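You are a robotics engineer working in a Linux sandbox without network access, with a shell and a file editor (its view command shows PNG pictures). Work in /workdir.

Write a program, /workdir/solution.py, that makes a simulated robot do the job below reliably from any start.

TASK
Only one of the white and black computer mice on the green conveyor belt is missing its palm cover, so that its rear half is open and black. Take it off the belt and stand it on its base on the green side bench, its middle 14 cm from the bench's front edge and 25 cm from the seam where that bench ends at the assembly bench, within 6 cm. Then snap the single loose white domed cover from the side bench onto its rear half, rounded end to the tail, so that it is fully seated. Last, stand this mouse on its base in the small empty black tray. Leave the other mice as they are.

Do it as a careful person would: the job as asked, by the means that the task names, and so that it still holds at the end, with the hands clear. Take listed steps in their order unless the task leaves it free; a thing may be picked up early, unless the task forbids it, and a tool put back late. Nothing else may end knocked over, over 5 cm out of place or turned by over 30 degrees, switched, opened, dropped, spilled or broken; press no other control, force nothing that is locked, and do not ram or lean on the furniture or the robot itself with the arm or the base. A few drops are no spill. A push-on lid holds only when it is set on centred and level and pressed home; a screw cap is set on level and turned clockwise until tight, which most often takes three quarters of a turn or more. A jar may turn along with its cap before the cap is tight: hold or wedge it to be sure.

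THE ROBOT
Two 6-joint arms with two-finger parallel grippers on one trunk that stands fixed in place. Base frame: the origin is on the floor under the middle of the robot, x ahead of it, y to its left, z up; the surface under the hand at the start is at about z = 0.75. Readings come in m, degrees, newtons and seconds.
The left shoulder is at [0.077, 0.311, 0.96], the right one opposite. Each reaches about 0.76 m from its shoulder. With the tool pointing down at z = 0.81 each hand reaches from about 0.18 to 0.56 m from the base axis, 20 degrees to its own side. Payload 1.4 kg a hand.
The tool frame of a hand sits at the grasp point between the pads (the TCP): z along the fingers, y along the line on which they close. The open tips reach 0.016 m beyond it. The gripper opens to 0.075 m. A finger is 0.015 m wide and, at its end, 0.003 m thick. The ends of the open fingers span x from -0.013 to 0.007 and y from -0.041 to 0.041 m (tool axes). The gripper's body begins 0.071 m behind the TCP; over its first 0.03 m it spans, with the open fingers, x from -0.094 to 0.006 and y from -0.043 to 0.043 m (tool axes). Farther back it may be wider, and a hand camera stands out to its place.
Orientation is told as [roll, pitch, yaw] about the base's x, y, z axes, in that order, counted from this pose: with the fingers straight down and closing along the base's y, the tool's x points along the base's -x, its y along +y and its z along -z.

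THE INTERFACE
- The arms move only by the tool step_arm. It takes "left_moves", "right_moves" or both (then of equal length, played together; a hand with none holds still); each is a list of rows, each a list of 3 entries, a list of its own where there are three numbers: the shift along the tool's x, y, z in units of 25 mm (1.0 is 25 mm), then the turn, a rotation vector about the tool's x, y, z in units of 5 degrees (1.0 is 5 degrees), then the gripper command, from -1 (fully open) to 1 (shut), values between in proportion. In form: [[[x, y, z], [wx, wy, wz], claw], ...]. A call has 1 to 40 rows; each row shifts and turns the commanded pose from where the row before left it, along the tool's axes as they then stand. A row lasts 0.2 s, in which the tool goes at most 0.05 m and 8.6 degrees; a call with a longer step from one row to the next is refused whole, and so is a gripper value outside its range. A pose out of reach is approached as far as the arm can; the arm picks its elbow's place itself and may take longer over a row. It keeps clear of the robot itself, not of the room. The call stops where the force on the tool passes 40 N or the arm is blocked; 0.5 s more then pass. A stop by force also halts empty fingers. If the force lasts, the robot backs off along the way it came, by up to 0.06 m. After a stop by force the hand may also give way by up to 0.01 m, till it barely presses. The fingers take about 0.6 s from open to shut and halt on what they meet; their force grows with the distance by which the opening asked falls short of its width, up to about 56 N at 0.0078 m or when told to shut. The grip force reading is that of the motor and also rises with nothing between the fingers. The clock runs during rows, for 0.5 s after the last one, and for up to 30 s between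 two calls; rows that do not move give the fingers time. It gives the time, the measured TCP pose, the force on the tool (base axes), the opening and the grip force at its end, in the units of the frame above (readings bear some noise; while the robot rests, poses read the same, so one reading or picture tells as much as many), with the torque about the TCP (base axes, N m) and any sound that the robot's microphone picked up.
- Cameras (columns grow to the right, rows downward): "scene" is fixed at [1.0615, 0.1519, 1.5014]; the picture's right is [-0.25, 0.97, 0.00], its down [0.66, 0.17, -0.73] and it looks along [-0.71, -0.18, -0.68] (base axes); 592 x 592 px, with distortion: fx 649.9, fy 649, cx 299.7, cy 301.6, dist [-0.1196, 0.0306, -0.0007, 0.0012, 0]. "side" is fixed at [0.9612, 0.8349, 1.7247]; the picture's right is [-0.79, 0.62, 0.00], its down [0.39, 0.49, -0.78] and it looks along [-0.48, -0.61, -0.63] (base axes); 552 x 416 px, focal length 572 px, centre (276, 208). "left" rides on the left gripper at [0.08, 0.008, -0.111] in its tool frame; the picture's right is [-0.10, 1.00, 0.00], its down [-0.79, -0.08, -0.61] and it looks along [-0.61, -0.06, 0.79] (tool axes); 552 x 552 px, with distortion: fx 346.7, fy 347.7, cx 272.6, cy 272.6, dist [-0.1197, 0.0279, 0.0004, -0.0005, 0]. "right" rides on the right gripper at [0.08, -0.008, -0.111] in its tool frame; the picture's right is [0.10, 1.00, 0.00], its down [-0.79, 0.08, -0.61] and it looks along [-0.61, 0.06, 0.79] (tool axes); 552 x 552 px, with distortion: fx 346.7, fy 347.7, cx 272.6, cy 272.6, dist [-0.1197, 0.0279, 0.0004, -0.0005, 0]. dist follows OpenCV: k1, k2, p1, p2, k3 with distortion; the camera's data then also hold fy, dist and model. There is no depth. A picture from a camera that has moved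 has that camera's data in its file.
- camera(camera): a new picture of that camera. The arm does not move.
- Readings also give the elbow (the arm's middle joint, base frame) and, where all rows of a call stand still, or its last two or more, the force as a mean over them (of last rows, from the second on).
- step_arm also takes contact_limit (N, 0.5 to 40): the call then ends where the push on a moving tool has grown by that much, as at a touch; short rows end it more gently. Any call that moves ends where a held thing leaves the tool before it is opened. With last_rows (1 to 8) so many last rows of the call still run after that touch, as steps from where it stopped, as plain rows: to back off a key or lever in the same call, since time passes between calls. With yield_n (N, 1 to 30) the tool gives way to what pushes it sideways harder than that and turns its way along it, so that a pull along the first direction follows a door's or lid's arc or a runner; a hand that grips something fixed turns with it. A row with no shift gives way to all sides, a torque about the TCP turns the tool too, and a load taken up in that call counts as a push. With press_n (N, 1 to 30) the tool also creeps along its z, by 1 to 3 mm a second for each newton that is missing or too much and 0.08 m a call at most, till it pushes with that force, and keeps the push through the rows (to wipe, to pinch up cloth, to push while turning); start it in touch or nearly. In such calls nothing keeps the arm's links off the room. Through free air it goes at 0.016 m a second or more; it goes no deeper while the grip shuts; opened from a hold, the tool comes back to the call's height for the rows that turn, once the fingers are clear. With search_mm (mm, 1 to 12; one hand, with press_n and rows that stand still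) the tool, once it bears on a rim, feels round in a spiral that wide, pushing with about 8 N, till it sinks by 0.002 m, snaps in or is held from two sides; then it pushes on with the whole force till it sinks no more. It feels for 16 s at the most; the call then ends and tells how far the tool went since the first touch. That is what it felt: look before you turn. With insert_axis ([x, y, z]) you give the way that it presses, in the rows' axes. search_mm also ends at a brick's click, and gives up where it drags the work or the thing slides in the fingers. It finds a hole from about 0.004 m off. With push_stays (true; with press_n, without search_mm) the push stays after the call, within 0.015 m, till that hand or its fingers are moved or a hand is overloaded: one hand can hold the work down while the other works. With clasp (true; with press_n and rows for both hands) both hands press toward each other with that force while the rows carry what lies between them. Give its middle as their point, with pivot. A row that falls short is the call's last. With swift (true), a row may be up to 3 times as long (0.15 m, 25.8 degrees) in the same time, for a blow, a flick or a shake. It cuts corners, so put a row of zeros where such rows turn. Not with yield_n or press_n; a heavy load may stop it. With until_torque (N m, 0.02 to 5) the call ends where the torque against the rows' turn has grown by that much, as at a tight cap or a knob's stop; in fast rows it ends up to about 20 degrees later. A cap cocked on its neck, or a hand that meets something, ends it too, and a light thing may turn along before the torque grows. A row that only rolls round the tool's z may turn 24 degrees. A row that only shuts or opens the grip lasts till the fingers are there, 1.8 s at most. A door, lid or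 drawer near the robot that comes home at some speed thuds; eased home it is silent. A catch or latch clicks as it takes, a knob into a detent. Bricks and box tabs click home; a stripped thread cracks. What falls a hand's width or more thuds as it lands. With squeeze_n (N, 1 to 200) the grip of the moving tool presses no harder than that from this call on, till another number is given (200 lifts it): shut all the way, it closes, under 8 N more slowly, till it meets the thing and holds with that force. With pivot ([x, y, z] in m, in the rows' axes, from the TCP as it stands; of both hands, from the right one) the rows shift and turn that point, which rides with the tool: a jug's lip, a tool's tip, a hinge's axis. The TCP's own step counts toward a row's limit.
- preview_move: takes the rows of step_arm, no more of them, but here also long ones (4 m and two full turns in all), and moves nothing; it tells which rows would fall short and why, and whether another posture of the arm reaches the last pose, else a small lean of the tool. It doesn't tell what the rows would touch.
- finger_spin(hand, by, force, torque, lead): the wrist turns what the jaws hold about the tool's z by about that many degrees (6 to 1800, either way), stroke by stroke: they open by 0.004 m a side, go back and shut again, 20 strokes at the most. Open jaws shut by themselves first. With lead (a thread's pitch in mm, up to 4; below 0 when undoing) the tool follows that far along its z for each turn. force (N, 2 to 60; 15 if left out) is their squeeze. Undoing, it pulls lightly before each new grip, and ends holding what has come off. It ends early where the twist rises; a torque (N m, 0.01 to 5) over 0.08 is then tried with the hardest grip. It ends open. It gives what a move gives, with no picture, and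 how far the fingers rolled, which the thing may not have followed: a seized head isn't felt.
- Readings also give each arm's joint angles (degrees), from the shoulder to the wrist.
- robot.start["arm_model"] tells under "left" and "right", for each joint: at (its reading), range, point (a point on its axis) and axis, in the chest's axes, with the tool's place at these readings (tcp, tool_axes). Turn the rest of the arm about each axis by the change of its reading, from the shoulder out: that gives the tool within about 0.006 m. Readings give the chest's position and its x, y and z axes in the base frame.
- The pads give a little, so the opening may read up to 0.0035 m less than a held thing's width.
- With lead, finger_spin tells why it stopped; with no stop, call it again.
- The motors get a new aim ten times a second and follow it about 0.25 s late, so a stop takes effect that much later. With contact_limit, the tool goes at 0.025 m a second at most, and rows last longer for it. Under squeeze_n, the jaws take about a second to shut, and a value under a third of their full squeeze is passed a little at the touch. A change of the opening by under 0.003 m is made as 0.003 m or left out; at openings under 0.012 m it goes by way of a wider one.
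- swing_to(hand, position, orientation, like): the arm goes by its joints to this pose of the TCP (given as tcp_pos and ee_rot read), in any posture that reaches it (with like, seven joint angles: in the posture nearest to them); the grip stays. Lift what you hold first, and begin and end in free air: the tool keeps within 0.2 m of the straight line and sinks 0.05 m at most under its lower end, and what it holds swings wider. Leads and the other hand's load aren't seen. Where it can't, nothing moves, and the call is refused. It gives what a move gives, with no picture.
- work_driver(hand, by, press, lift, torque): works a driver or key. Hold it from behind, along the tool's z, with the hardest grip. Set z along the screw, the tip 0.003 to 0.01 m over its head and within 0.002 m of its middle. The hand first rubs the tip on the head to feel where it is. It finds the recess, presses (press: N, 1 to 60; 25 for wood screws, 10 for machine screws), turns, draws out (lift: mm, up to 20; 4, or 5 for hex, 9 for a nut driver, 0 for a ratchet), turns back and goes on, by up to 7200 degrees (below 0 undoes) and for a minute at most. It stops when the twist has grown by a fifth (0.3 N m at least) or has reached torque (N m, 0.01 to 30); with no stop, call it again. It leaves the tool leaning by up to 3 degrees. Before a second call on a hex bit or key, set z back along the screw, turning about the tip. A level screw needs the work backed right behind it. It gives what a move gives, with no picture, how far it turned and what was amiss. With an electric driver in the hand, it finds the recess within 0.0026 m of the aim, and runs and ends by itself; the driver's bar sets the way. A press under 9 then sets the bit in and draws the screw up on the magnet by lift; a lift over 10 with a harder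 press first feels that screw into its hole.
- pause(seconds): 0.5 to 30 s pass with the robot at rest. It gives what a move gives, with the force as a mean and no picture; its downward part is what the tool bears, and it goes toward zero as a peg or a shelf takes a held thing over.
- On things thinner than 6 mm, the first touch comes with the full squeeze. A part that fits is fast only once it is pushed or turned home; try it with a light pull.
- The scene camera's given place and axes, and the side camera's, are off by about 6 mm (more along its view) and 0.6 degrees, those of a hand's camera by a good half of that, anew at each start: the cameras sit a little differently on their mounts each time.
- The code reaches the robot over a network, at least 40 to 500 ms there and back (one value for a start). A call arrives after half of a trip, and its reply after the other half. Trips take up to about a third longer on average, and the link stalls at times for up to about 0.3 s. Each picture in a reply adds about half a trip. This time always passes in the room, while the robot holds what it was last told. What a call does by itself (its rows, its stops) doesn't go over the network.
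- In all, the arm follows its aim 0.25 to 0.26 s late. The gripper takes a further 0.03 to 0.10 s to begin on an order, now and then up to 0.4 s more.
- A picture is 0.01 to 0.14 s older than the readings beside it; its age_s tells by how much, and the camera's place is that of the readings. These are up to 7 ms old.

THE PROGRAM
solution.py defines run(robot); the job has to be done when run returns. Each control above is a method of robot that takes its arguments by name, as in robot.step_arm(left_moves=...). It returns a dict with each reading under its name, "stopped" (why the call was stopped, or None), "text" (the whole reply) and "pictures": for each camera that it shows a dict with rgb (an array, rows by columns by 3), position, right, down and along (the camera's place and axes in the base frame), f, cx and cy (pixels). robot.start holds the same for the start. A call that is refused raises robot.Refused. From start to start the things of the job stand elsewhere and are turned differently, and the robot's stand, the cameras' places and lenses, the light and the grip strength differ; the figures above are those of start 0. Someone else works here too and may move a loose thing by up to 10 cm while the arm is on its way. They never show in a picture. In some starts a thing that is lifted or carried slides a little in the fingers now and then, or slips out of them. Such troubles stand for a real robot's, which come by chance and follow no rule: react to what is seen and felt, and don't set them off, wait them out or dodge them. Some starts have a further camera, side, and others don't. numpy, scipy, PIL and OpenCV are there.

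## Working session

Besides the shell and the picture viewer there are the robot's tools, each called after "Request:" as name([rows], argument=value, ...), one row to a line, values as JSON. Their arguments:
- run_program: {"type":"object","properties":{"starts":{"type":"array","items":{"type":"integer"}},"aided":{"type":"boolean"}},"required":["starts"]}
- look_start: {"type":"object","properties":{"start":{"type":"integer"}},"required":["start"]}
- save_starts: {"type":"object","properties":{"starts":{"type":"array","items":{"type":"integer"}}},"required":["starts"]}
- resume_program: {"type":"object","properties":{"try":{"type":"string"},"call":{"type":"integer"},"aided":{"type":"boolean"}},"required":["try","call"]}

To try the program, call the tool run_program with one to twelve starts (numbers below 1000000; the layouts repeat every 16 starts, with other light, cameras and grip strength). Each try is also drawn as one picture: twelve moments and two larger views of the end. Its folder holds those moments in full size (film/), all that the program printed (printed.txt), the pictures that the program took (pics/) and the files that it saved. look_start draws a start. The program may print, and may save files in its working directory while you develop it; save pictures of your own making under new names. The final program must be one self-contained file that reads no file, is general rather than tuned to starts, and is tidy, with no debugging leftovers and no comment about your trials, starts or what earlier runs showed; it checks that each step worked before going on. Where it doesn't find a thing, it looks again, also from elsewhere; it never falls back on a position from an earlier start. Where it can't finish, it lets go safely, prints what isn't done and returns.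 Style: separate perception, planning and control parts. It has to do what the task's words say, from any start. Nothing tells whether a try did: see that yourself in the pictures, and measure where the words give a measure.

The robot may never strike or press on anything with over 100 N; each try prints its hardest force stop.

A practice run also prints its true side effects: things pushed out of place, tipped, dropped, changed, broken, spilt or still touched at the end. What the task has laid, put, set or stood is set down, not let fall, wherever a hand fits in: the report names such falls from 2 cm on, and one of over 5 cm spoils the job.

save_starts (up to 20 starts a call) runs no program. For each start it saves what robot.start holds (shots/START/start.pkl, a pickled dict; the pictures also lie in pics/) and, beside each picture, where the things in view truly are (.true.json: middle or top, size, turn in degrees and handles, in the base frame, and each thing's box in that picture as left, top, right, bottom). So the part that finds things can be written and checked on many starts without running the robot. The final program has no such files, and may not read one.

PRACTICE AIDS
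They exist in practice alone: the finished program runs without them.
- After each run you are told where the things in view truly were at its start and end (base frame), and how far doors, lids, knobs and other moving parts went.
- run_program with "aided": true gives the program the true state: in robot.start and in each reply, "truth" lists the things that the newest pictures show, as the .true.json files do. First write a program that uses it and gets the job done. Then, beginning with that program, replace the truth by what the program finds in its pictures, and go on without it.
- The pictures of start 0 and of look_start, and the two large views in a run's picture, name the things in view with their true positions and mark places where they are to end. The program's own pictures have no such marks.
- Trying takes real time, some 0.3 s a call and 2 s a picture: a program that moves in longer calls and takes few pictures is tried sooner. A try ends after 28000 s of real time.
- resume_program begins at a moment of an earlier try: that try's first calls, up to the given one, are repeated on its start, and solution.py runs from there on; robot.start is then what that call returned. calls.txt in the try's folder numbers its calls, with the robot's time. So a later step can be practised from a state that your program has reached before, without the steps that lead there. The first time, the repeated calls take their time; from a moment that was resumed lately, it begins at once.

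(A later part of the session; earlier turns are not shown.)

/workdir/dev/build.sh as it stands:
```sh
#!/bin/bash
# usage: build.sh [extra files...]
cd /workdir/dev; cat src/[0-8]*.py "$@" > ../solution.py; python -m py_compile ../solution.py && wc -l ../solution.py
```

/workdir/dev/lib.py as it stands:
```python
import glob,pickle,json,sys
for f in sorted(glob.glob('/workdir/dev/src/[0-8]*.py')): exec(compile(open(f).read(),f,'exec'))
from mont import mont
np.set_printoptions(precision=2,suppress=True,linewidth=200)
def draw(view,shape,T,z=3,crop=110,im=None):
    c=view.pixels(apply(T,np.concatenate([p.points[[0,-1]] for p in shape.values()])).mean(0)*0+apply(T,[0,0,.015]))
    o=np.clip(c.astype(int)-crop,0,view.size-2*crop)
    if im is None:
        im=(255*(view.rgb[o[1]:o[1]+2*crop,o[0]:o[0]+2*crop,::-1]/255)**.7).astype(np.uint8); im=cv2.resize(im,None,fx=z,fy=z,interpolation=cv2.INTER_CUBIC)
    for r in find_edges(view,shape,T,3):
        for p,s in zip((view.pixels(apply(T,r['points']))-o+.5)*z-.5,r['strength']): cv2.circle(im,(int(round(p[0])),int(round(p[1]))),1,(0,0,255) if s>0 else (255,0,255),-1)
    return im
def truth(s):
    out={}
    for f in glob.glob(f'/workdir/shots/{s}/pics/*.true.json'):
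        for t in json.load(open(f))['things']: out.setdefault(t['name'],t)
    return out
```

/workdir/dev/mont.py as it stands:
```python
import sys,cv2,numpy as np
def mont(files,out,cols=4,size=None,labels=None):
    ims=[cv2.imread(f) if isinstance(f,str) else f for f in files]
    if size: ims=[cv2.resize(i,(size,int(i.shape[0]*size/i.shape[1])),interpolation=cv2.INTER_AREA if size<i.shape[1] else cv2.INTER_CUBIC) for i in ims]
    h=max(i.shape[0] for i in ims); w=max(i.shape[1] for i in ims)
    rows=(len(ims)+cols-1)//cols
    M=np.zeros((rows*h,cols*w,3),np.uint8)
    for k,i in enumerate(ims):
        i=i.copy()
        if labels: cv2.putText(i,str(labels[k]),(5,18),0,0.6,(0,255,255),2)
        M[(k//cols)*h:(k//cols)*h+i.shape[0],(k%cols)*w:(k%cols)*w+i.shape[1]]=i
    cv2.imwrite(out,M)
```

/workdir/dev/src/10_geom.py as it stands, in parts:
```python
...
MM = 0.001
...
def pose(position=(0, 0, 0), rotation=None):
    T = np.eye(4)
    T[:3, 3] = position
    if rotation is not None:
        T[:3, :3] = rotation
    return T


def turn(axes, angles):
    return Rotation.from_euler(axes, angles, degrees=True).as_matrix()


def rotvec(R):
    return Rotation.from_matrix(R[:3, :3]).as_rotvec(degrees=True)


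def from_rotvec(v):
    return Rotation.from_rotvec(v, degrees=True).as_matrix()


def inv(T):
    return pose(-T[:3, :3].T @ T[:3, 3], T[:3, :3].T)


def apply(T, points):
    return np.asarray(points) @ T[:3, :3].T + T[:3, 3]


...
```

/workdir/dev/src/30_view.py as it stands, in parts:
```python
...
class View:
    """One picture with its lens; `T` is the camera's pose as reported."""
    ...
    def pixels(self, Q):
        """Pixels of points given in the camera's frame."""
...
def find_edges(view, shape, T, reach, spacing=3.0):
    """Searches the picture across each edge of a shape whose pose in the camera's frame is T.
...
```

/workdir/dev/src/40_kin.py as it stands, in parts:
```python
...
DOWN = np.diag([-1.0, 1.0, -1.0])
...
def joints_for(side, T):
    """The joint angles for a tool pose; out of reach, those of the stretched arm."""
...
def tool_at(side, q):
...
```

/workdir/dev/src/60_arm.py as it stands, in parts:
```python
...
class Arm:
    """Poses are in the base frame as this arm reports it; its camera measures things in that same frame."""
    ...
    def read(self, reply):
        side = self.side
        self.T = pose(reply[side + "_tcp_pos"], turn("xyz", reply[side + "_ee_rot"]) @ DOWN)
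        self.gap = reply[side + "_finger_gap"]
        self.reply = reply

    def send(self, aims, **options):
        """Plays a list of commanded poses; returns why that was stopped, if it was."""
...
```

```bash
cd /workdir/dev; export OMP_NUM_THREADS=1 OPENBLAS_NUM_THREADS=1; cat > t3.py <<'E'
from lib import *
L=pickle.load(open('../runs/007_start1/log.pkl','rb')); S=pickle.load(open('../shots/1/start.pkl','rb'))
def tool(r,h='left'): return pose(r[h+'_tcp_pos'],turn('xyz',r[h+'_ee_rot'])@DOWN)
A=tool(S)
for e in L:
    if e['kind']=='call' and e['name']=='step_arm':
        for sh,w,c in e['kw']['left_moves']: A=A@pose(np.array(sh)*.025,from_rotvec(np.array(w)*5))
        r=e['reply']; T=tool(r)
        if r['stopped']: A=T
        txt=[l for l in r['text'].split('\n') if not l.startswith(('left_','right_','chest','t:','left joints','right joints'))]
        print(e['n'],len(e['kw']['left_moves']),(T[:3,3]*1000).round(),'aim-T',((A[:3,3]-T[:3,3])*1000).round(1),rotvec(A@inv(T)).round(1),'lag',(joints_for('left',A)-joints_for('left',T)).round(1),'F',r['left_wrist_force'],txt or '')
print(L[0]['reply']['text'])
E
python t3.py | cut -c1-260
```

```text
1 17 [515. 234. 862.] aim-T [ 0.9 -2.1 -2.9] [-0.1  0.2 -0.5] lag [-0.2  0.7 -0.7  0.1 -0.2 -0.3] F [-13.2, 3.3, -2.0] 
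3 4 [537. 197. 827.] aim-T [-3.1 -1.6 -8.3] [-0.   1.   0.3] lag [-0.2  0.9  0.2 -0.2 -0.3  0.4] F [2.8, -0.5, 2.1] 
4 2 [533. 200. 817.] aim-T [-2.  -0.7 -5.8] [-0.2  0.9  0.2] lag [ 0.   1.  -0.6  0.4 -0.4  0.1] F [-11.1, 2.3, 1.0] 
5 2 [533. 198. 818.] aim-T [-1.  -1.4 -2.2] [-0.2  0.3 -0.4] lag [-0.1  0.   0.4 -0.3 -0.3 -0.3] F [-1.1, 0.3, 0.9] 
6 2 [535. 199. 823.] aim-T [1.3 0.6 6.8] [ 0.2 -1.1 -0. ] lag [-0.1 -1.8  2.  -1.2  0.5  0. ] F [12.5, -3.0, -1.7] 
8 6 [540. 198. 795.] aim-T [-2.5  3.2 -8. ] [ 0.5  0.7 -0.4] lag [ 0.1  0.5  1.  -0.6  0.3 -0.5] F [0.2, -0.4, 1.5] 
9 2 [538. 199. 791.] aim-T [-2.9  1.9 -8. ] [ 0.3  1.  -0.2] lag [ 0.1  1.   0.1  0.   0.  -0.3] F [2.1, -1.3, 1.3] 
10 2 [537. 199. 786.] aim-T [-2.3  2.2 -4.3] [0.4 0.8 0.3] lag [ 0.1  0.7 -0.3  0.4  0.1  0.1] F [-4.8, 1.3, 0.2] 
11 2 [538. 200. 792.] aim-T [2.5 0.6 7.8] [-0.3 -1.   0.2] lag [ 0.2 -1.3  0.7 -0.4 -0.1  0. ] F [-1.6, 0.6, -0.5] 
13 4 [536. 198. 774.] aim-T [-2.6  0.9 -7.4] [0.1 0.6 0.1] lag [ 0.   0.5  0.7 -0.6 -0.   0.1] F [-0.5, 0.8, 2.5] 
14 2 [537. 200. 773.] aim-T [ 0.3  0.8 -2.5] [-0.2  0.1 -0.1] lag [ 0.2  0.3 -0.1 -0.1 -0.2 -0.2] F [2.8, -1.0, 1.3] 
15 2 [537. 199. 773.] aim-T [-0.3 -0.4 -2.6] [-0.3  0.4 -0. ] lag [ 0.1  0.6 -0.6  0.3 -0.4 -0.1] F [2.3, -0.5, 0.4] 
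16 2 [537. 199. 773.] aim-T [ 0.4  0.2 -0.2] [-0.2  0.3 -0.2] lag [ 0.1  0.6 -1.1  0.8 -0.3 -0.3] F [6.2, -1.1, -0.2] 
18 6 [537. 198. 774.] aim-T [ 0.5  0.9 -1.4] [-0.2 -0.  -0.1] lag [ 0.2  0.1  0.1 -0.2 -0.2 -0.2] F [1.6, -0.5, 0.2] 
20 4 [539. 197. 801.] aim-T [ 3.1 -0.3 12.6] [-0.3 -1.5 -0.1] lag [ 0.  -2.3  1.4 -0.7  0.1 -0.2] F [3.5, -0.8, -2.8] 
22 20 [319. 131. 801.] aim-T [ 0.4 -0.5  3.6] [-0.5 -0.8  0.3] lag [ 0.  -1.2  0.7 -0.4 -0.   0.3] F [3.0, -1.5, -0.9] 
23 2 [312. 135. 790.] aim-T [-1.9  0.3 -0.9] [-0.4  0.5  0.2] lag [ 0.2  0.1  0.3 -0.1 -0.6 -0. ] F [-3.2, 1.1, 2.0] 
24 2 [316. 132. 797.] aim-T [ 3.  -3.   5.4] [-0.9 -0.8 -0.3] lag [-0.  -0.9 -0.2 -0.  -0.4 -0.2] F [-2.7, 1.3, -2.0] 
26 17 [315. 133. 797.] aim-T [0. 0. 0.] [0. 0. 0.] lag [0. 0. 0. 0. 0. 0.] F [-1.7, 0.9, -0.2] ["stopped in row 2 (left hand): the force on the tool changed by as much as was asked; the commanded pose now lies on the row's line, as far along as the tool got"]
28 6 [314. 134. 797.] aim-T [ 1.4 -0.9 -0.2] [-0.2 -0.4 -0. ] lag [-0.  -0.   0.1 -0.5  0.   0. ] F [0.4, -0.5, -0.7] 
30 8 [313. 134. 858.] aim-T [ 3.5 -1.1  4.1] [-0.4 -1.1  0. ] lag [ 0.  -0.7 -0.3 -0.2  0.2 -0. ] F [-0.8, -0.1, -1.8] 
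32 10 [283.  -8. 839.] aim-T [ -1.8 -19.4  -5.7] [ 1.2 -0.1  0.1] lag [-2.2  4.1 -5.5  2.3  0.8  2.4] F [-2.4, 3.8, 0.5] ['left hand out of reach, approached as far as the arm can: row 9 (row 9: the arm would meet the other arm; short by 0.011 m and 0.0 degree
33 2 [281.  -6. 837.] aim-T [ -3.6 -24.1  -6.8] [ 1.5 -0.5  0.1] lag [-3.   4.7 -6.4  2.6  1.3  3.2] F [-3.4, 3.6, -0.1] ['left hand out of reach, approached as far as the arm can: row 2 (row 2: the arm would meet the other arm; short by 0.006 m and 0.0 degree
34 2 [276.  -2. 835.] aim-T [ -4.3 -31.   -7.3] [ 1.5 -0.6  0.1] lag [-3.7  5.8 -8.1  3.2  1.3  3.9] F [-1.3, 1.4, 0.6] ['left hand out of reach, approached as far as the arm can: row 2 (row 2: the arm would meet the other arm; short by 0.007 m and 0.0 degrees
35 3 [268.  -0. 831.] aim-T [ -2.6 -37.6  -5.3] [ 0.9 -1.   0.1] lag [-4.   6.3 -9.7  3.5  1.1  4.2] F [-3.4, 4.8, 0.0] ['left hand out of reach, approached as far as the arm can: row 3 (row 3: the arm would meet the other arm; short by 0.005 m and 0.0 degrees
37 3 [260.  12. 793.] aim-T [ -3.1 -32.6  -8.9] [ 1.2 -0.7  0. ] lag [-3.6  6.2 -8.6  3.5  1.1  3.8] F [0.3, -0.7, 1.2] 
38 3 [265.  17. 792.] aim-T [  0.8 -36.3  -4.8] [ 0.7 -0.6  0.1] lag [ -3.4   6.3 -10.    4.3   0.7   3.6] F [-2.4, 2.6, 1.1] 
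39 3 [260.   7. 790.] aim-T [ -0.  -36.3  -4. ] [ 1.  -1.3  0.2] lag [ -3.6   6.2 -10.1   4.5   1.4   3.9] F [-0.4, 0.8, 1.6] 
40 3 [274.   2. 808.] aim-T [  0.5 -37.8   2.1] [-0.2 -1.4 -0.2] lag [-3.5  5.  -9.3  3.7  1.   3.3] F [1.2, -2.7, -2.6] 
42 6 [274.  -8. 771.] aim-T [  0.2 -35.6  -6.7] [ 0.9 -1.3 -0.1] lag [-3.5  6.2 -9.9  4.1  1.6  3.4] F [-2.4, 2.9, 0.7] 
43 3 [281.  -6. 774.] aim-T [  2.  -35.7  -0.1] [ 0.4 -1.4 -0. ] lag [-3.3  5.3 -9.9  4.6  1.4  3.3] F [-2.6, 2.1, -0.9] 
44 2 [281. -11. 777.] aim-T [ -0.  -40.8   3.4] [-0.5 -1.5 -0.1] lag [ -3.7   4.9 -10.1   4.4   1.    3.6] F [0.9, -3.2, -1.5] 
45 2 [286. -13. 778.] aim-T [ -1.7 -35.5  -6.1] [ 0.9 -1.  -0.1] lag [-3.6  6.2 -9.8  4.3  1.4  3.5] F [0.5, -1.3, -0.2] 
47 3 [277.  -2. 766.] aim-T [ -5.7 -28.3 -16.1] [ 2.  -0.3 -0.1] lag [-3.6  6.7 -8.2  3.3  1.4  3.5] F [2.7, -1.7, 6.8] 
48 3 [277.  -4. 767.] aim-T [  7.5 -48.2  -9.5] [-1.2 -3.6  0.3] lag [ -4.    6.6 -10.3   1.1   2.3   4.2] F [-2.6, 6.7, 5.3] 
49 3 [282. -10. 769.] aim-T [  2.2 -40.    1.2] [-0.4 -2.4  0.4] lag [-3.7  4.7 -9.2  3.3  2.   4. ] F [2.1, -3.0, -1.5] 
50 2 [284. -11. 766.] aim-T [  1.5 -38.8 -10.7] [ 0.1 -1.3  0.6] lag [ -3.4   6.8 -10.1   3.2   1.2   4. ] F [-3.9, 4.4, 3.2] 
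52 6 [285. -11. 766.] aim-T [  1.  -38.8 -10.7] [ 0.1 -1.3  0.4] lag [ -3.5   6.7 -10.    3.2   1.2   3.9] F [-3.4, 4.0, 4.0] 
54 7 [287. -13. 769.] aim-T [  3.1 -42.7  58.7] [-1.5 -2.7  0.3] lag [ -3.6  -1.2 -13.1  12.1   1.5   3.9] F [0.7, -1.0, -4.0] ['left hand out of reach, approached as far as the arm can: row 1 (row 1: the arm would meet the other arm; short by 0.007 m and 1.0 
55 6 [290. -19. 767.] aim-T [  1.8 -40.5  71.8] [-1.3 -2.4  0.2] lag [ -3.5  -2.5 -14.1  14.6   1.4   3.6] F [1.9, -2.5, -2.6] ['left hand out of reach, approached as far as the arm can: row 5 (row 5: the arm would meet the other arm; short by 0.01 m and 0.0 d
56 6 [291. -20. 767.] aim-T [  4.  -41.3  83.2] [-1.7 -2.6  0.4] lag [ -3.3  -3.4 -15.3  16.2   1.4   3.6] F [2.1, -2.6, -0.7] ['left hand out of reach, approached as far as the arm can: row 5 (row 5: the arm would meet the other arm; short by 0.007 m and 0.0 
57 7 [291. -20. 766.] aim-T [  6.  -42.6  95.6] [-2.3 -3.8  0.4] lag [ -3.5  -4.8 -15.9  17.    2.1   3.7] F [-6.5, 7.4, 11.9] ['left hand out of reach, approached as far as the arm can: row 1 (row 1: the arm would meet the other arm; short by 0.016 m and 1.0 
t: 5.7
left_tcp_pos: [0.5151, 0.2343, 0.8622]
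left_ee_rot: [-0.4, 0.1, -62.9]
left_wrist_force: [-13.2, 3.3, -2.0]
left_torque: [-0.02, -0.06, 0.0]
left_finger_gap: 0.075
left_grip_force: 0.1
left_joint angles: [12.4, 54.9, 0.0, 50.9, 74.5, 89.8, -50.5]
left_elbow: [0.2911, 0.2488, 1.1121]
right_tcp_pos: [0.358, -0.163, 0.9491]
right_ee_rot: [0.4, 0.2, 0.1]
right_wrist_force: [-0.5, -0.4, 0.0]
right_torque: [-0.01, 0.03, 0.04]
right_finger_gap: 0.075
right_grip_force: 0.1
right_joint angles: [21.6, 21.6, 0.0, 85.9, 72.6, 89.5, 21.5]
right_elbow: [0.169, -0.2568, 1.205]
left joints allow a turn about the tool's z of: [60.0, -170.0]
chest position: [0.0001, 0.0, 0.96]
chest axes: [[1.0, 0.0, 0.0], [0.0, 1.0, 0.0], [0.0, 0.0, 1.0]]
```

```bash
cd /workdir/dev; cat > exp2.py <<'E'
def run(robot):
    L = Arm(robot, 'left'); rng = np.random.default_rng(0); rec = []
    L.send([L.aim]); rec.append(('first', joints_for('left', L.aim), joints_for('left', L.T), None))
    T = pose((.38, .17, .85), DOWN)
    L.read(robot.swing_to(hand='left', position=[.38, .17, .85], orientation=[0, 0, 0])); L.aim = T
    q0 = joints_for('left', T); q = q0.copy()
    for k in range(70):
        size = rng.choice([.3, .6, 1.2, 2.5])
        step = rng.normal(size=6) * size - (q - q0) * .15
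        step = np.clip(step, -3, 3); n = 2 + int(size * 1.5)
        L.send([tool_at('left', q + step * (i + 1) / n) for i in range(n)]); q = q + step
        a = joints_for('left', L.T); f = L.reply['left_wrist_force']; L.read(robot.pause(seconds=1))
        rec.append((k, q, a, joints_for('left', L.T), f, L.reply['left_wrist_force']))
    pickle.dump(rec, open('rec.pkl', 'wb'))
E
./build.sh exp2.py tail.py
```

```text
674 ../solution.py
```

Request:
run_program(starts=[1,2,3])

```text
start 1: the program ran to its end; ended at 195 s after 142 calls; force stops 0; side effects: none; picture: runs/008_start1/film.png
truly, at the start (base frame, m): loose-covered mouse middle [0.527, 0.21, 0.772], turned -153.0 degrees; side bench top [0.29, 0.13, 0.75], turned -90.0 degrees; black tray top [0.233, -0.307, 0.754], turned 3.0 degrees; bag of light guides middle [0.305, 0.55, 0.798], turned -90.0 degrees; frosted light guide middle [0.465, -0.165, 0.757], turned -81.0 degrees; frosted light guide middle [0.48, -0.188, 0.759], turned 0.0 degrees; frosted light guide middle [0.495, -0.189, 0.758], turned -134.0 degrees; frosted light guide middle [0.505, -0.214, 0.77], turned -180.0 degrees; frosted light guide middle [0.498, -0.201, 0.76], turned -110.0 degrees; frosted light guide middle [0.493, -0.175, 0.752], turned -157.0 degrees; white palm cover middle [0.29, -0.02, 0.762], turned -90.0 degrees; frosted light guide middle [0.506, -0.218, 0.761], turned -111.0 degrees; frosted light guide middle [0.52, -0.202, 0.767], turned 52.0 degrees; frosted light guide middle [0.512, -0.224, 0.754], turned -131.0 degrees; frosted light guide middle [0.52, -0.225, 0.762], turned -8.0 degrees; frosted light guide middle [0.55, -0.192, 0.766], turned -148.0 degrees
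truly, at the end (base frame, m): loose-covered mouse middle [0.527, 0.21, 0.772], turned -153.0 degrees; side bench top [0.29, 0.13, 0.75], turned -90.0 degrees; black tray top [0.233, -0.307, 0.754], turned 3.0 degrees; yellow thumb button middle [0.494, 0.208, 0.775], slid to -0.0 (shut 0.0, open 0.001); left mouse button middle [0.499, 0.226, 0.78], turned to -0.0 degrees (shut 0.0, open 1.0); yellow speed button middle [0.523, 0.219, 0.787], slid to -0.0 (shut 0.0, open 0.001); frosted light guide middle [0.532, 0.201, 0.781], turned -153.0 degrees; scroll wheel middle [0.512, 0.241, 0.777], turned to -0.0 degrees (shut 0.0, open 360.0); right mouse button middle [0.518, 0.061, 0.78], turned to -0.0 degrees (shut 0.0, open 1.0); scroll wheel middle [0.505, 0.046, 0.777], turned to -0.0 degrees (shut 0.0, open 360.0); right mouse button middle [0.531, 0.242, 0.78], turned to -0.0 degrees (shut 0.0, open 1.0); left mouse button middle [0.508, 0.026, 0.78], turned to -0.0 degrees (shut 0.0, open 1.0); yellow speed button middle [0.529, 0.039, 0.787], slid to -0.0 (shut 0.0, open 0.001); finished mouse middle [0.538, 0.037, 0.772], turned -105.0 degrees; white palm cover middle [0.29, -0.02, 0.762], turned -90.0 degrees; yellow thumb button middle [0.518, 0.01, 0.775], slid to -0.0 (shut 0.0, open 0.001)
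truly, parts that move: yellow thumb button slides from 0 (shut) to 1 (open) mm: -0 at the start, -0 to -0 on the way, -0 at the end; left mouse button turns from 0 (shut) to 1 (open) degrees: -0 at the start, -0 to -0 on the way, -0 at the end; yellow speed button slides from 0 (shut) to 1 (open) mm: -0 at the start, -0 to -0 on the way, -0 at the end; scroll wheel turns from 0 (shut) to 360 (open) degrees: -0 at the start, -0 to -0 on the way, -0 at the end; right mouse button turns from 0 (shut) to 1 (open) degrees: -0 at the start, -0 to -0 on the way, -0 at the end; right mouse button turns from 0 (shut) to 1 (open) degrees: -0 at the start, -0 to -0 on the way, -0 at the end; scroll wheel turns from 0 (shut) to 360 (open) degrees: -0 at the start, -0 to -0 on the way, -0 at the end; left mouse button turns from 0 (shut) to 1 (open) degrees: -0 at the start, -0 to -0 on the way, -0 at the end

start 2: the program ran to its end; ended at 225 s after 142 calls; force stops 0; side effects: none; picture: runs/008_start2/film.png
truly, at the start (base frame, m): loose-covered mouse middle [0.607, 0.21, 0.772], turned 120.0 degrees; side bench top [0.34, 0.13, 0.75], turned -90.0 degrees; black tray top [0.272, -0.299, 0.754], turned 167.0 degrees; white palm cover middle [0.34, -0.02, 0.762], turned -90.0 degrees; bag of light guides middle [0.355, 0.55, 0.798], turned -90.0 degrees; black parts tray middle [0.272, -0.299, 0.76], turned 167.0 degrees; frosted light guide middle [0.515, -0.165, 0.757], turned -81.0 degrees; frosted light guide middle [0.53, -0.188, 0.759], turned 0.0 degrees; frosted light guide middle [0.543, -0.175, 0.752], turned -157.0 degrees; frosted light guide middle [0.545, -0.189, 0.758], turned -134.0 degrees; frosted light guide middle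 [0.548, -0.201, 0.76], turned -110.0 degrees; left mouse button middle [0.558, 0.026, 0.78], turned to -0.0 degrees (shut 0.0, open 1.0); frosted light guide middle [0.555, -0.214, 0.77], turned -180.0 degrees; yellow thumb button middle [0.568, 0.01, 0.775], slid to -0.0 (shut 0.0, open 0.001); scroll wheel middle [0.555, 0.046, 0.777], turned to -0.0 degrees (shut 0.0, open 360.0); frosted light guide middle [0.556, -0.218, 0.761], turned -111.0 degrees
truly, at the end (base frame, m): loose-covered mouse middle [0.607, 0.21, 0.772], turned 120.0 degrees; side bench top [0.34, 0.13, 0.75], turned -90.0 degrees; black tray top [0.272, -0.299, 0.754], turned 167.0 degrees; white palm cover middle [0.34, -0.02, 0.762], turned -90.0 degrees; scroll wheel middle [0.555, 0.046, 0.777], turned to -0.0 degrees (shut 0.0, open 360.0); right mouse button middle [0.568, 0.061, 0.78], turned to -0.0 degrees (shut 0.0, open 1.0); left mouse button middle [0.558, 0.026, 0.78], turned to -0.0 degrees (shut 0.0, open 1.0); yellow speed button middle [0.579, 0.039, 0.787], slid to -0.0 (shut 0.0, open 0.001); yellow speed button middle [0.615, 0.214, 0.787], slid to -0.0 (shut 0.0, open 0.001); yellow thumb button middle [0.568, 0.01, 0.775], slid to -0.0 (shut 0.0, open 0.001); finished mouse middle [0.588, 0.037, 0.772], turned -105.0 degrees; frosted light guide middle [0.599, 0.034, 0.781], turned -105.0 degrees; left mouse button middle [0.62, 0.239, 0.78], turned to -0.0 degrees (shut 0.0, open 1.0); left mouse button middle [0.574, 0.332, 0.78], turned to -0.0 degrees (shut 0.0, open 1.0); yellow thumb button middle [0.588, 0.319, 0.775], slid to -0.0 (shut 0.0, open 0.001); right mouse button middle [0.639, 0.207, 0.78], turned to -0.0 degrees (shut 0.0, open 1.0)
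truly, parts that move: left mouse button turns from 0 (shut) to 1 (open) degrees: -0 at the start, -0 to -0 on the way, -0 at the end; yellow thumb button slides from 0 (shut) to 1 (open) mm: -0 at the start, -0 to -0 on the way, -0 at the end; scroll wheel turns from 0 (shut) to 360 (open) degrees: -0 at the start, -0 to -0 on the way, -0 at the end; right mouse button turns from 0 (shut) to 1 (open) degrees: -0 at the start, -0 to -0 on the way, -0 at the end; left mouse button turns from 0 (shut) to 1 (open) degrees: -0 at the start, -0 to -0 on the way, -0 at the end; yellow speed button slides from 0 (shut) to 1 (open) mm: -0 at the start, -0 to -0 on the way, -0 at the end; left mouse button turns from 0 (shut) to 1 (open) degrees: -0 at the start, -0 to -0 on the way, -0 at the end; left mouse button turns from 0 (shut) to 1 (open) degrees: -0 at the start, -0 to -0 on the way, -0 at the end

start 3: the program ran to its end; ended at 247 s after 142 calls; force stops 0; side effects: none; picture: runs/008_start3/film.png
truly, at the start (base frame, m): loose-covered mouse middle [0.597, 0.141, 0.772], turned -150.0 degrees; side bench top [0.34, 0.08, 0.75], turned -90.0 degrees; black tray top [0.317, -0.334, 0.754], turned -41.0 degrees; bag of light guides middle [0.355, 0.5, 0.798], turned -90.0 degrees; black parts tray middle [0.317, -0.334, 0.76], turned -41.0 degrees; white palm cover middle [0.34, -0.07, 0.762], turned -90.0 degrees; frosted light guide middle [0.515, -0.215, 0.757], turned -81.0 degrees; frosted light guide middle [0.53, -0.238, 0.759], turned 0.0 degrees; frosted light guide middle [0.545, -0.239, 0.758], turned -134.0 degrees; frosted light guide middle [0.548, -0.251, 0.76], turned -110.0 degrees; frosted light guide middle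 [0.543, -0.225, 0.752], turned -157.0 degrees; frosted light guide middle [0.555, -0.264, 0.77], turned -180.0 degrees; frosted light guide middle [0.556, -0.268, 0.761], turned -111.0 degrees; left mouse button middle [0.554, 0.639, 0.78], turned to -0.0 degrees (shut 0.0, open 1.0); yellow thumb button middle [0.564, 0.623, 0.775], slid to -0.0 (shut 0.0, open 0.001); frosted light guide middle [0.57, -0.252, 0.767], turned 52.0 degrees
truly, at the end (base frame, m): loose-covered mouse middle [0.597, 0.141, 0.772], turned -150.0 degrees; side bench top [0.34, 0.08, 0.75], turned -90.0 degrees; black tray top [0.317, -0.334, 0.754], turned -41.0 degrees; yellow thumb button middle [0.564, 0.137, 0.775], slid to -0.0 (shut 0.0, open 0.001); left mouse button middle [0.568, 0.155, 0.78], turned to -0.0 degrees (shut 0.0, open 1.0); scroll wheel middle [0.58, 0.171, 0.777], turned to -0.0 degrees (shut 0.0, open 360.0); yellow speed button middle [0.593, 0.15, 0.787], slid to -0.0 (shut 0.0, open 0.001); black parts tray middle [0.317, -0.334, 0.76], turned -41.0 degrees; right mouse button middle [0.6, 0.174, 0.78], turned to -0.0 degrees (shut 0.0, open 1.0); frosted light guide middle [0.603, 0.132, 0.781], turned -150.0 degrees; left mouse button middle [0.574, 0.282, 0.78], turned to -0.0 degrees (shut 0.0, open 1.0); scroll wheel middle [0.566, 0.3, 0.777], turned to -0.0 degrees (shut 0.0, open 360.0); white palm cover middle [0.34, -0.07, 0.762], turned -90.0 degrees; yellow thumb button middle [0.588, 0.269, 0.775], slid to -0.0 (shut 0.0, open 0.001); right mouse button middle [0.568, 0.011, 0.78], turned to -0.0 degrees (shut 0.0, open 1.0); scroll wheel middle [0.555, -0.004, 0.777], turned to -0.0 degrees (shut 0.0, open 360.0)
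truly, parts that move: left mouse button turns from 0 (shut) to 1 (open) degrees: -0 at the start, -0 to -0 on the way, -0 at the end; yellow thumb button slides from 0 (shut) to 1 (open) mm: -0 at the start, -0 to -0 on the way, -0 at the end; left mouse button turns from 0 (shut) to 1 (open) degrees: -0 at the start, -0 to -0 on the way, -0 at the end; scroll wheel turns from 0 (shut) to 360 (open) degrees: -0 at the start, -0 to -0 on the way, -0 at the end; yellow speed button slides from 0 (shut) to 1 (open) mm: -0 at the start, -0 to -0 on the way, -0 at the end; right mouse button turns from 0 (shut) to 1 (open) degrees: -0 at the start, -0 to -0 on the way, -0 at the end; left mouse button turns from 0 (shut) to 1 (open) degrees: -0 at the start, -0 to -0 on the way, -0 at the end; scroll wheel turns from 0 (shut) to 360 (open) degrees: -0 at the start, -0 to -0 on the way, -0 at the end
```

```bash
cd /workdir/dev; export OMP_NUM_THREADS=1 OPENBLAS_NUM_THREADS=1; cat > t3.py <<'E'
from lib import *
from scipy.optimize import least_squares
im=np.full((900,1500,3),255,np.uint8)
for si,s in enumerate((1,2,3)):
    R=pickle.load(open(f'../runs/008_start{s}/rec.pkl','rb')); print('first',R[0][1]-R[0][2]); R=R[1:]
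    C=np.array([r[1] for r in R]);A=np.array([r[2] for r in R]);B=np.array([r[3] for r in R])
    print(s,'creep',abs(A-B).max(0))
    out=[]
    for j in range(6):
        def res(p): return np.clip(B[:-1,j],C[1:,j]-p[1],C[1:,j]-p[0])-B[1:,j]
        r=least_squares(res,[-.3,.3]); out.append([*r.x,res(r.x).std()])
        for x,y in zip(C[1:,j]-B[:-1,j],(C-B)[1:,j]): cv2.circle(im,(int(j*250+125+x*30),int(si*300+150-y*80)),2,(0,0,200),-1)
        cv2.line(im,(j*250,si*300+150),(j*250+240,si*300+150),(0,0,0)); cv2.line(im,(j*250+125,si*300),(j*250+125,si*300+290),(0,0,0))
    print(np.array(out).T)
    F=np.array([r[5] for r in R]); X=np.c_[C-B,np.ones(len(B))]; w=np.linalg.lstsq(X,F,rcond=None)[0]; print(w.T,(X@w-F).std(0),F.std(0))
cv2.imwrite('m1.png',im)
E
python t3.py
```

```text
first [-0.03  0.01 -0.01  0.    0.    0.03]
1 creep [0.15 0.09 0.35 0.2  0.32 0.12]
[[-0.26 -0.69 -0.4  -0.23 -0.28 -0.14]
 [ 0.09  0.56  0.19  0.2   0.28  0.28]
 [ 0.09  0.13  0.22  0.2   0.12  0.14]]
[[ 1.96 -2.23  3.23  1.99  0.25  0.81  0.28]
 [-2.26  0.76 -1.33 -0.93  0.11 -0.41 -0.33]
 [ 0.55  1.53  1.32  0.1   0.    0.08  0.05]] [1.14 0.67 0.55] [1.93 0.96 1.11]
first [-0.02 -0.01  0.01 -0.    0.    0.02]
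2 creep [0.09 0.09 0.23 0.13 0.14 0.13]
[[-0.27 -0.75 -0.36 -0.19 -0.31 -0.14]
 [ 0.09  0.64  0.12  0.14  0.38  0.32]
 [ 0.1   0.15  0.22  0.22  0.11  0.13]]
[[-0.07 -2.41  3.61  3.49  0.01 -0.01  0.28]
 [-1.43  0.79 -1.71 -1.13 -0.22 -0.21 -0.22]
 [-0.08  1.38  1.43  0.46  0.17  0.29 -0.11]] [1.15 0.68 0.59] [2.19 1.   1.01]
first [0. 0. 0. 0. 0. 0.]
3 creep [0.16 0.24 0.21 0.15 0.1  0.11]
[[-0.23 -0.73 -0.42 -0.1  -0.26 -0.21]
 [ 0.08  0.67  0.19  0.12  0.29  0.38]
 [ 0.09  0.11  0.16  0.18  0.13  0.14]]
[[-1.91 -2.04  4.4   2.43 -1.04  1.08 -0.04]
 [-1.12  0.57 -1.59 -1.19  0.41 -0.1  -0.24]
 [-0.62  1.6   1.77 -0.43 -0.08 -0.18 -0.14]] [1.23 0.78 0.4 ] [2.3  1.01 1.13]
```

View /workdir/dev/m1.png

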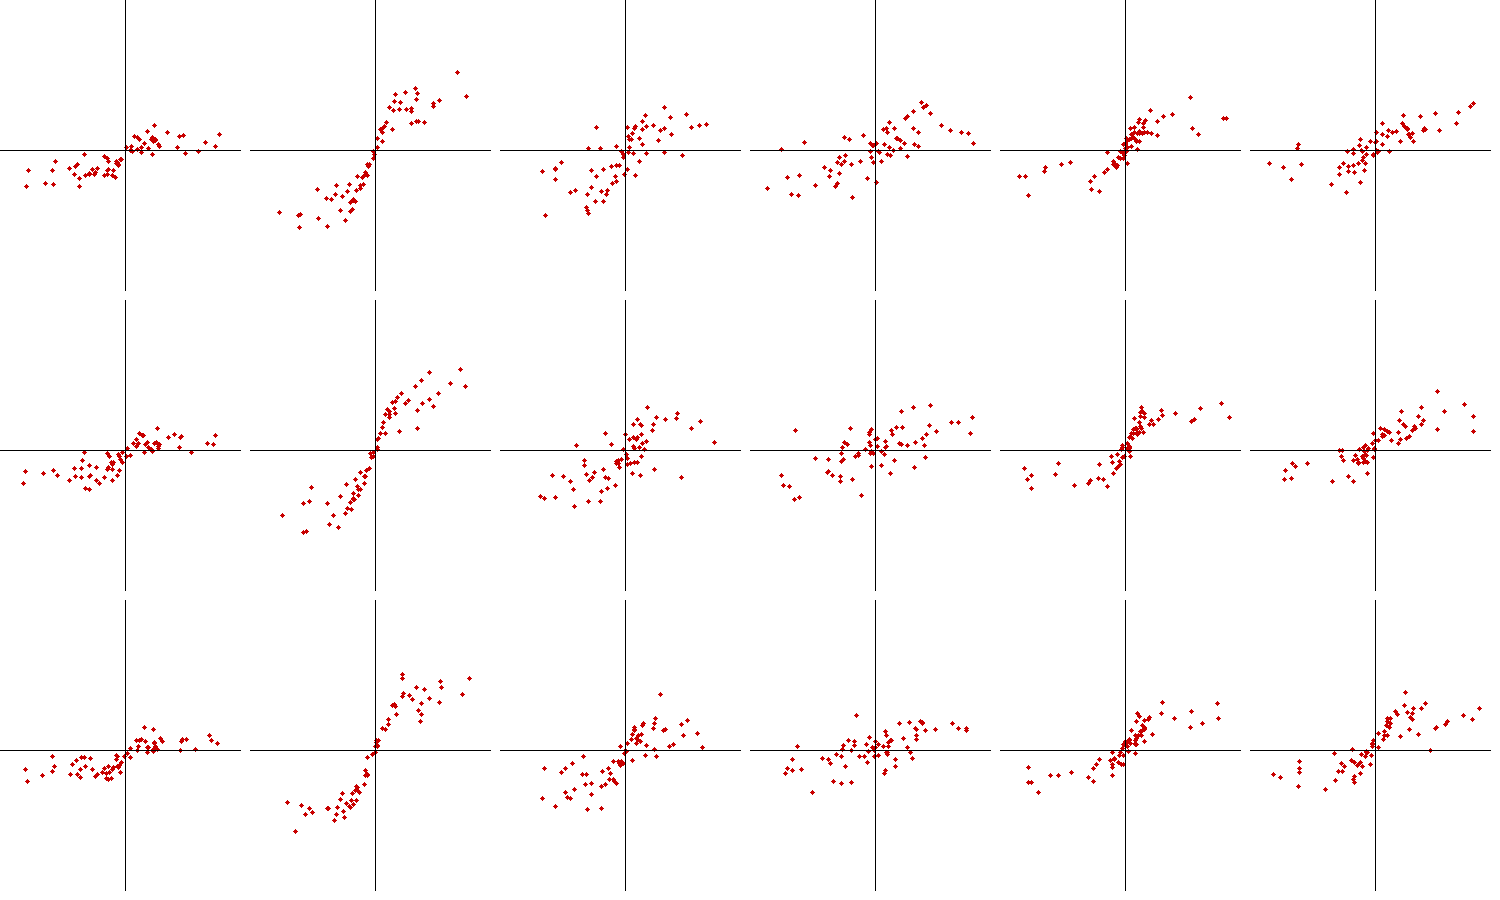

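```bash
cd /workdir/dev; export OMP_NUM_THREADS=1 OPENBLAS_NUM_THREADS=1; cat > t3.py <<'E'
from lib import *
from scipy.optimize import least_squares
for si,s in enumerate((1,2)):
    R=pickle.load(open(f'../runs/008_start{s}/rec.pkl','rb')); R=R[1:]
    C=np.array([r[1] for r in R]);A=np.array([r[2] for r in R]);B=np.array([r[3] for r in R])
    E=[]
    for j in range(6):
        def res(p): return np.clip(B[:-1,j],C[1:,j]-p[1],C[1:,j]-p[0])-B[1:,j]
        r=least_squares(res,[-.3,.3]); E.append(res(r.x))
    E=np.array(E).T
    print('autocorr',[round(np.corrcoef(E[1:,j],E[:-1,j])[0,1],2) for j in range(6)]); print(np.corrcoef(E.T))
    P=np.array([tool_at('left',b+e)[:3,3]-tool_at('left',b)[:3,3] for b,e in zip(B[1:],E)])*1000; print('cart',P.std(0))
    if s==1:
        for k in range(20,45): print(k,'dC',C[k]-C[k-1],'dB',B[k]-B[k-1],'lag',C[k]-B[k])
E
python t3.py
```

```text
autocorr [np.float64(0.25), np.float64(0.06), np.float64(0.18), np.float64(-0.01), np.float64(0.06), np.float64(-0.14)]
[[ 1.   -0.05  0.19 -0.11 -0.33 -0.4 ]
 [-0.05  1.   -0.61  0.36  0.02 -0.  ]
 [ 0.19 -0.61  1.   -0.64  0.05 -0.05]
 [-0.11  0.36 -0.64  1.    0.06 -0.04]
 [-0.33  0.02  0.05  0.06  1.    0.25]
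 [-0.4  -0.   -0.05 -0.04  0.25  1.  ]]
cart [0.81 0.7  0.72]
20 dC [-0.13  0.14 -0.09  0.05  0.35  0.97] dB [-0.11 -0.03 -0.01 -0.16  0.01  0.81] lag [-0.17  0.27 -0.41  0.06  0.14  0.26]
21 dC [ 1.19 -2.83  1.    0.45  0.49  0.85] dB [ 0.89 -1.74  0.23  0.58  0.35  0.92] lag [ 0.13 -0.82  0.35 -0.07  0.28  0.19]
22 dC [ 0.43 -0.46 -3.   -0.3  -2.1   2.98] dB [ 0.59 -0.84 -1.84 -0.55 -1.67  2.62] lag [-0.03 -0.44 -0.81  0.19 -0.15  0.55]
23 dC [-0.52  0.53 -0.43 -0.13  0.22 -0.61] dB [-0.41  0.06 -0.69 -0.02  0.24  0.  ] lag [-0.15  0.03 -0.56  0.08 -0.17 -0.07]
24 dC [-0.42 -0.29 -1.55  0.35  0.01 -0.39] dB [-0.26  0.06 -1.95  0.48 -0.14 -0.46] lag [-0.31 -0.32 -0.15 -0.06 -0.02 -0.  ]
25 dC [-0.36  1.01  0.11  0.01 -0.26  0.48] dB [-0.59  0.    0.04 -0.09 -0.07  0.49] lag [-0.09  0.69 -0.09  0.05 -0.21 -0.01]
26 dC [ 1.04  0.37  1.21  0.43  0.96 -0.27] dB [ 0.85  0.56  0.99  0.14  0.54 -0.23] lag [ 0.11  0.5   0.12  0.34  0.22 -0.05]
27 dC [-1.28  0.88 -1.24 -0.22 -0.04 -0.67] dB [-0.86  1.03 -0.65  0.14 -0.09 -0.74] lag [-0.31  0.35 -0.47 -0.02  0.27  0.01]
28 dC [-0.7  -0.96  1.41 -1.24  3.    0.93] dB [-0.71 -0.11  0.63 -1.09  2.87  0.51] lag [-0.3  -0.5   0.31 -0.16  0.4   0.43]
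29 dC [-0.24 -0.31 -0.49  0.47 -0.38 -0.17] dB [-0.3  -0.05  0.01  0.23 -0.06  0.2 ] lag [-0.25 -0.76 -0.19  0.07  0.09  0.07]
30 dC [-1.6  -0.38 -0.59  0.77 -1.1  -0.8 ] dB [-1.62 -0.4  -0.27  0.73 -0.68 -0.69] lag [-0.23 -0.75 -0.51  0.12 -0.33 -0.05]
31 dC [-3.    2.2   2.08 -1.24  0.27 -3.  ] dB [-2.97  1.09  1.37 -0.94 -0.02 -2.82] lag [-0.26  0.36  0.19 -0.18 -0.04 -0.22]
32 dC [ 2.28  0.21  2.52 -0.8   0.52  0.27] dB [ 2.06  0.31  2.4  -0.91  0.1  -0.16] lag [-0.04  0.26  0.32 -0.07  0.38  0.21]
33 dC [ 0.97  0.01 -1.3  -0.78  3.    0.37] dB [ 0.98  0.04 -0.34 -0.99  2.99  0.37] lag [-0.05  0.22 -0.64  0.13  0.39  0.22]
34 dC [-1.48  1.71 -1.68  3.    1.8   0.03] dB [-1.08  1.39 -2.1   2.93  1.53 -0.08] lag [-0.45  0.54 -0.23  0.2   0.66  0.33]
35 dC [ 0.08 -0.85 -0.6  -0.96 -0.25  1.36] dB [-0.11 -0.02 -0.85 -0.16  0.2   1.43] lag [-0.26 -0.28  0.02 -0.6   0.2   0.26]
36 dC [-1.07 -2.24 -1.25 -3.   -2.31  1.76] dB [-1.01 -1.55 -1.24 -3.12 -1.92  1.57] lag [-0.32 -0.96  0.01 -0.48 -0.19  0.45]
37 dC [-0.35  2.36 -1.13  3.   -0.09 -1.02] dB [-0.35  0.77 -0.86  2.28 -0.06 -0.4 ] lag [-0.32  0.63 -0.25  0.24 -0.22 -0.17]
38 dC [ 0.17 -1.6   0.51  0.02  0.7  -1.01] dB [-0.03 -0.09  0.04  0.01  0.38 -0.96] lag [-0.11 -0.89  0.21  0.26  0.1  -0.22]
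39 dC [ 2.55  2.24 -1.48  0.48 -2.76  3.  ] dB [ 2.46  0.58 -0.54  0.59 -2.44  2.31] lag [-0.02  0.77 -0.72  0.15 -0.22  0.46]
40 dC [-0.39 -1.51 -0.   -0.01  0.65 -0.94] dB [-0.1   0.01 -0.48  0.16  0.09 -0.6 ] lag [-0.31 -0.75 -0.25 -0.03  0.35  0.13]
41 dC [ 0.1  -0.85 -0.08  1.65  0.26 -0.53] dB [-0.03 -1.    0.    1.09  0.27 -0.27] lag [-0.19 -0.6  -0.33  0.53  0.33 -0.13]
42 dC [-0.39  0.11  0.45 -0.7  -1.18  0.87] dB [-0.31 -0.01 -0.05 -0.15 -0.33  0.5 ] lag [-0.26 -0.48  0.16 -0.02 -0.52  0.23]
43 dC [ 1.39 -0.83 -0.19 -1.47 -3.    0.17] dB [ 1.05 -0.75  0.27 -1.24 -3.19  0.23] lag [ 0.07 -0.55 -0.3  -0.25 -0.33  0.17]
44 dC [-2.46 -1.37  2.22 -2.85 -3.    1.46] dB [-1.96 -1.42  1.98 -3.11 -3.    1.38] lag [-0.43 -0.5  -0.07  0.01 -0.33  0.25]
autocorr [np.float64(0.05), np.float64(0.01), np.float64(-0.04), np.float64(0.01), np.float64(-0.19), np.float64(0.03)]
[[ 1.    0.18 -0.15  0.01 -0.31 -0.28]
 [ 0.18  1.   -0.62  0.47 -0.23 -0.03]
 [-0.15 -0.62  1.   -0.68  0.3   0.11]
 [ 0.01  0.47 -0.68  1.   -0.14 -0.18]
 [-0.31 -0.23  0.3  -0.14  1.    0.16]
 [-0.28 -0.03  0.11 -0.18  0.16  1.  ]]
cart [0.88 0.64 0.75]
```

```bash
cd /workdir/dev; export OMP_NUM_THREADS=1 OPENBLAS_NUM_THREADS=1; cat >> lib.py <<'E'
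def tool(r,h='left'): return pose(r[h+'_tcp_pos'],turn('xyz',r[h+'_ee_rot'])@DOWN)
def six(T): return np.r_[T[:3, 3] / MM, rotvec(T)].round(1)
def jac(side,q):
    T=tool_at(side,q); J=[]
    for e in np.eye(6):
        U=tool_at(side,q+.01*e); J.append(np.r_[(U[:3,3]-T[:3,3]),np.radians(rotvec(U@inv(T)))]/np.radians(.01))
    return np.array(J).T
def toview(e):
    v=View(dict(rgb=cv2.imdecode(e['rgb'],1),right=e['T'][:3,0],down=e['T'][:3,1],along=e['T'][:3,2],position=e['T'][:3,3],f=e['focal'][0],fy=e['focal'][1],cx=e['centre'][0],cy=e['centre'][1],dist=e['dist']))
    v.hidden=np.unpackbits(e['hidden'])[:v.hidden.size].reshape(v.hidden.shape); v.tool=e['tool']; v.n=e['n']; v.gap=e['gap']; v.mount=e['mount']; return v
def load(run):
    L=pickle.load(open(glob.glob(f'/workdir/runs/{run}*/log.pkl')[0],'rb')); return L,{e['n']:e for e in L if e['kind']=='view'}
E
cat > t3.py <<'E'
from lib import *
for si,s in enumerate((1,2,3)):
    R=pickle.load(open(f'../runs/008_start{s}/rec.pkl','rb')); R=R[1:]
    L=[e['reply'] for e in pickle.load(open(f'../runs/008_start{s}/log.pkl','rb')) if e['name']=='pause']
    C=np.array([r[1] for r in R]);B=np.array([r[3] for r in R])
    tau=np.array([jac('left',b).T@np.r_[r['left_mean force'],r['left_torque']] for b,r in zip(B,L)])
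    print(np.array([[*np.polyfit((C-B)[:,j],tau[:,j],1),np.corrcoef((C-B)[:,j],tau[:,j])[0,1],tau[:,j].min(),tau[:,j].max()] for j in range(6)]).T)
print(L[0]['text'][:600])
L,V=load('007'); 
ims=[]
for n in (2,7,12,17,19,25,36,46,51):
    v=toview(V[n]); im=v.rgb[...,::-1].astype(np.uint8).copy()
    cs,_=cv2.findContours(v.hidden,cv2.RETR_LIST,cv2.CHAIN_APPROX_SIMPLE); cv2.drawContours(im,cs,-1,(255,0,0),1)
    F=[e for e in L if e['kind']=='fit' and e['n']==n]; f=max(F,key=lambda e:e['support'])
    for r in find_edges(v,globals()[f['shape']],f['T'],2):
        for p in v.pixels(apply(f['T'],r['points'])): cv2.circle(im,(int(round(p[0])),int(round(p[1]))),1,(0,0,255),-1)
    ims.append(im); print(n,[(round(e['support'],2),e['count']) for e in F])
mont(ims,'m1.png',3,500)
E
python t3.py
```

```text
[[-0.58 -0.28 -1.32 -0.17 -0.14 -0.12]
 [-0.04  0.06 -0.09 -0.02  0.01  0.01]
 [-0.79 -0.39 -0.64 -0.1  -0.4  -0.53]
 [-0.22 -0.55 -1.55 -1.16 -0.17 -0.11]
 [ 0.27  0.72  1.46  1.02  0.17  0.13]]
[[-0.66 -0.17 -1.5  -0.19 -0.13 -0.08]
 [-0.05  0.05 -0.09 -0.01  0.01  0.01]
 [-0.78 -0.27 -0.6  -0.09 -0.43 -0.42]
 [-0.33 -0.53 -1.33 -1.03 -0.24 -0.09]
 [ 0.28  0.7   1.48  1.09  0.22  0.13]]
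[[-0.76 -0.19 -1.69 -0.63 -0.16 -0.11]
 [-0.06  0.06 -0.13 -0.02  0.01  0.01]
 [-0.79 -0.29 -0.68 -0.24 -0.44 -0.6 ]
 [-0.31 -0.63 -1.44 -1.07 -0.18 -0.12]
 [ 0.35  0.71  1.4   1.04  0.2   0.11]]
t: 6.8
left_tcp_pos: [0.3806, 0.1682, 0.8425]
left_ee_rot: [0.9, 0.1, 2.2]
left_wrist_force: [-2.4, -1.0, 1.1]
left_mean force: [-2.57, 1.08, 0.43]
left_torque: [-0.05, 0.06, -0.04]
left_finger_gap: 0.0751
left_grip_force: 0.1
left_joint angles: [20.0, 31.6, 0.0, 96.1, 52.8, 90.7, 22.2]
left_elbow: [0.2092, 0.246, 1.185]
right_tcp_pos: [0.3263, -0.2222, 0.9491]
right_ee_rot: [0.5, -0.2, -0.1]
right_wrist_force: [1.0, -0.1, -0.8]
right_mean force: [-0.04, 0.02, -0.07]
right_torque: [-0.01, 0.0, 0.01]
right_finger_gap: 0.0751
right_grip_force: 0.2
right_joint angles: [13.9, 10.5, 0.0, 100.2, 69.
2 [(0.39, 201), (0.94, 212)]
7 [(0.94, 268), (0.95, 268)]
12 [(0.89, 298), (0.89, 298)]
17 [(0.78, 317), (0.78, 317)]
19 [(0.76, 306), (0.76, 306)]Traceback (most recent call last):
  File "/workdir/dev/t3.py", line 14, in <module>
    F=[e for e in L if e['kind']=='fit' and e['n']==n]; f=max(F,key=lambda e:e['support'])
                                                          ~~~^^^^^^^^^^^^^^^^^^^^^^^^^^^^^
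ValueError: max() iterable argument is empty
```

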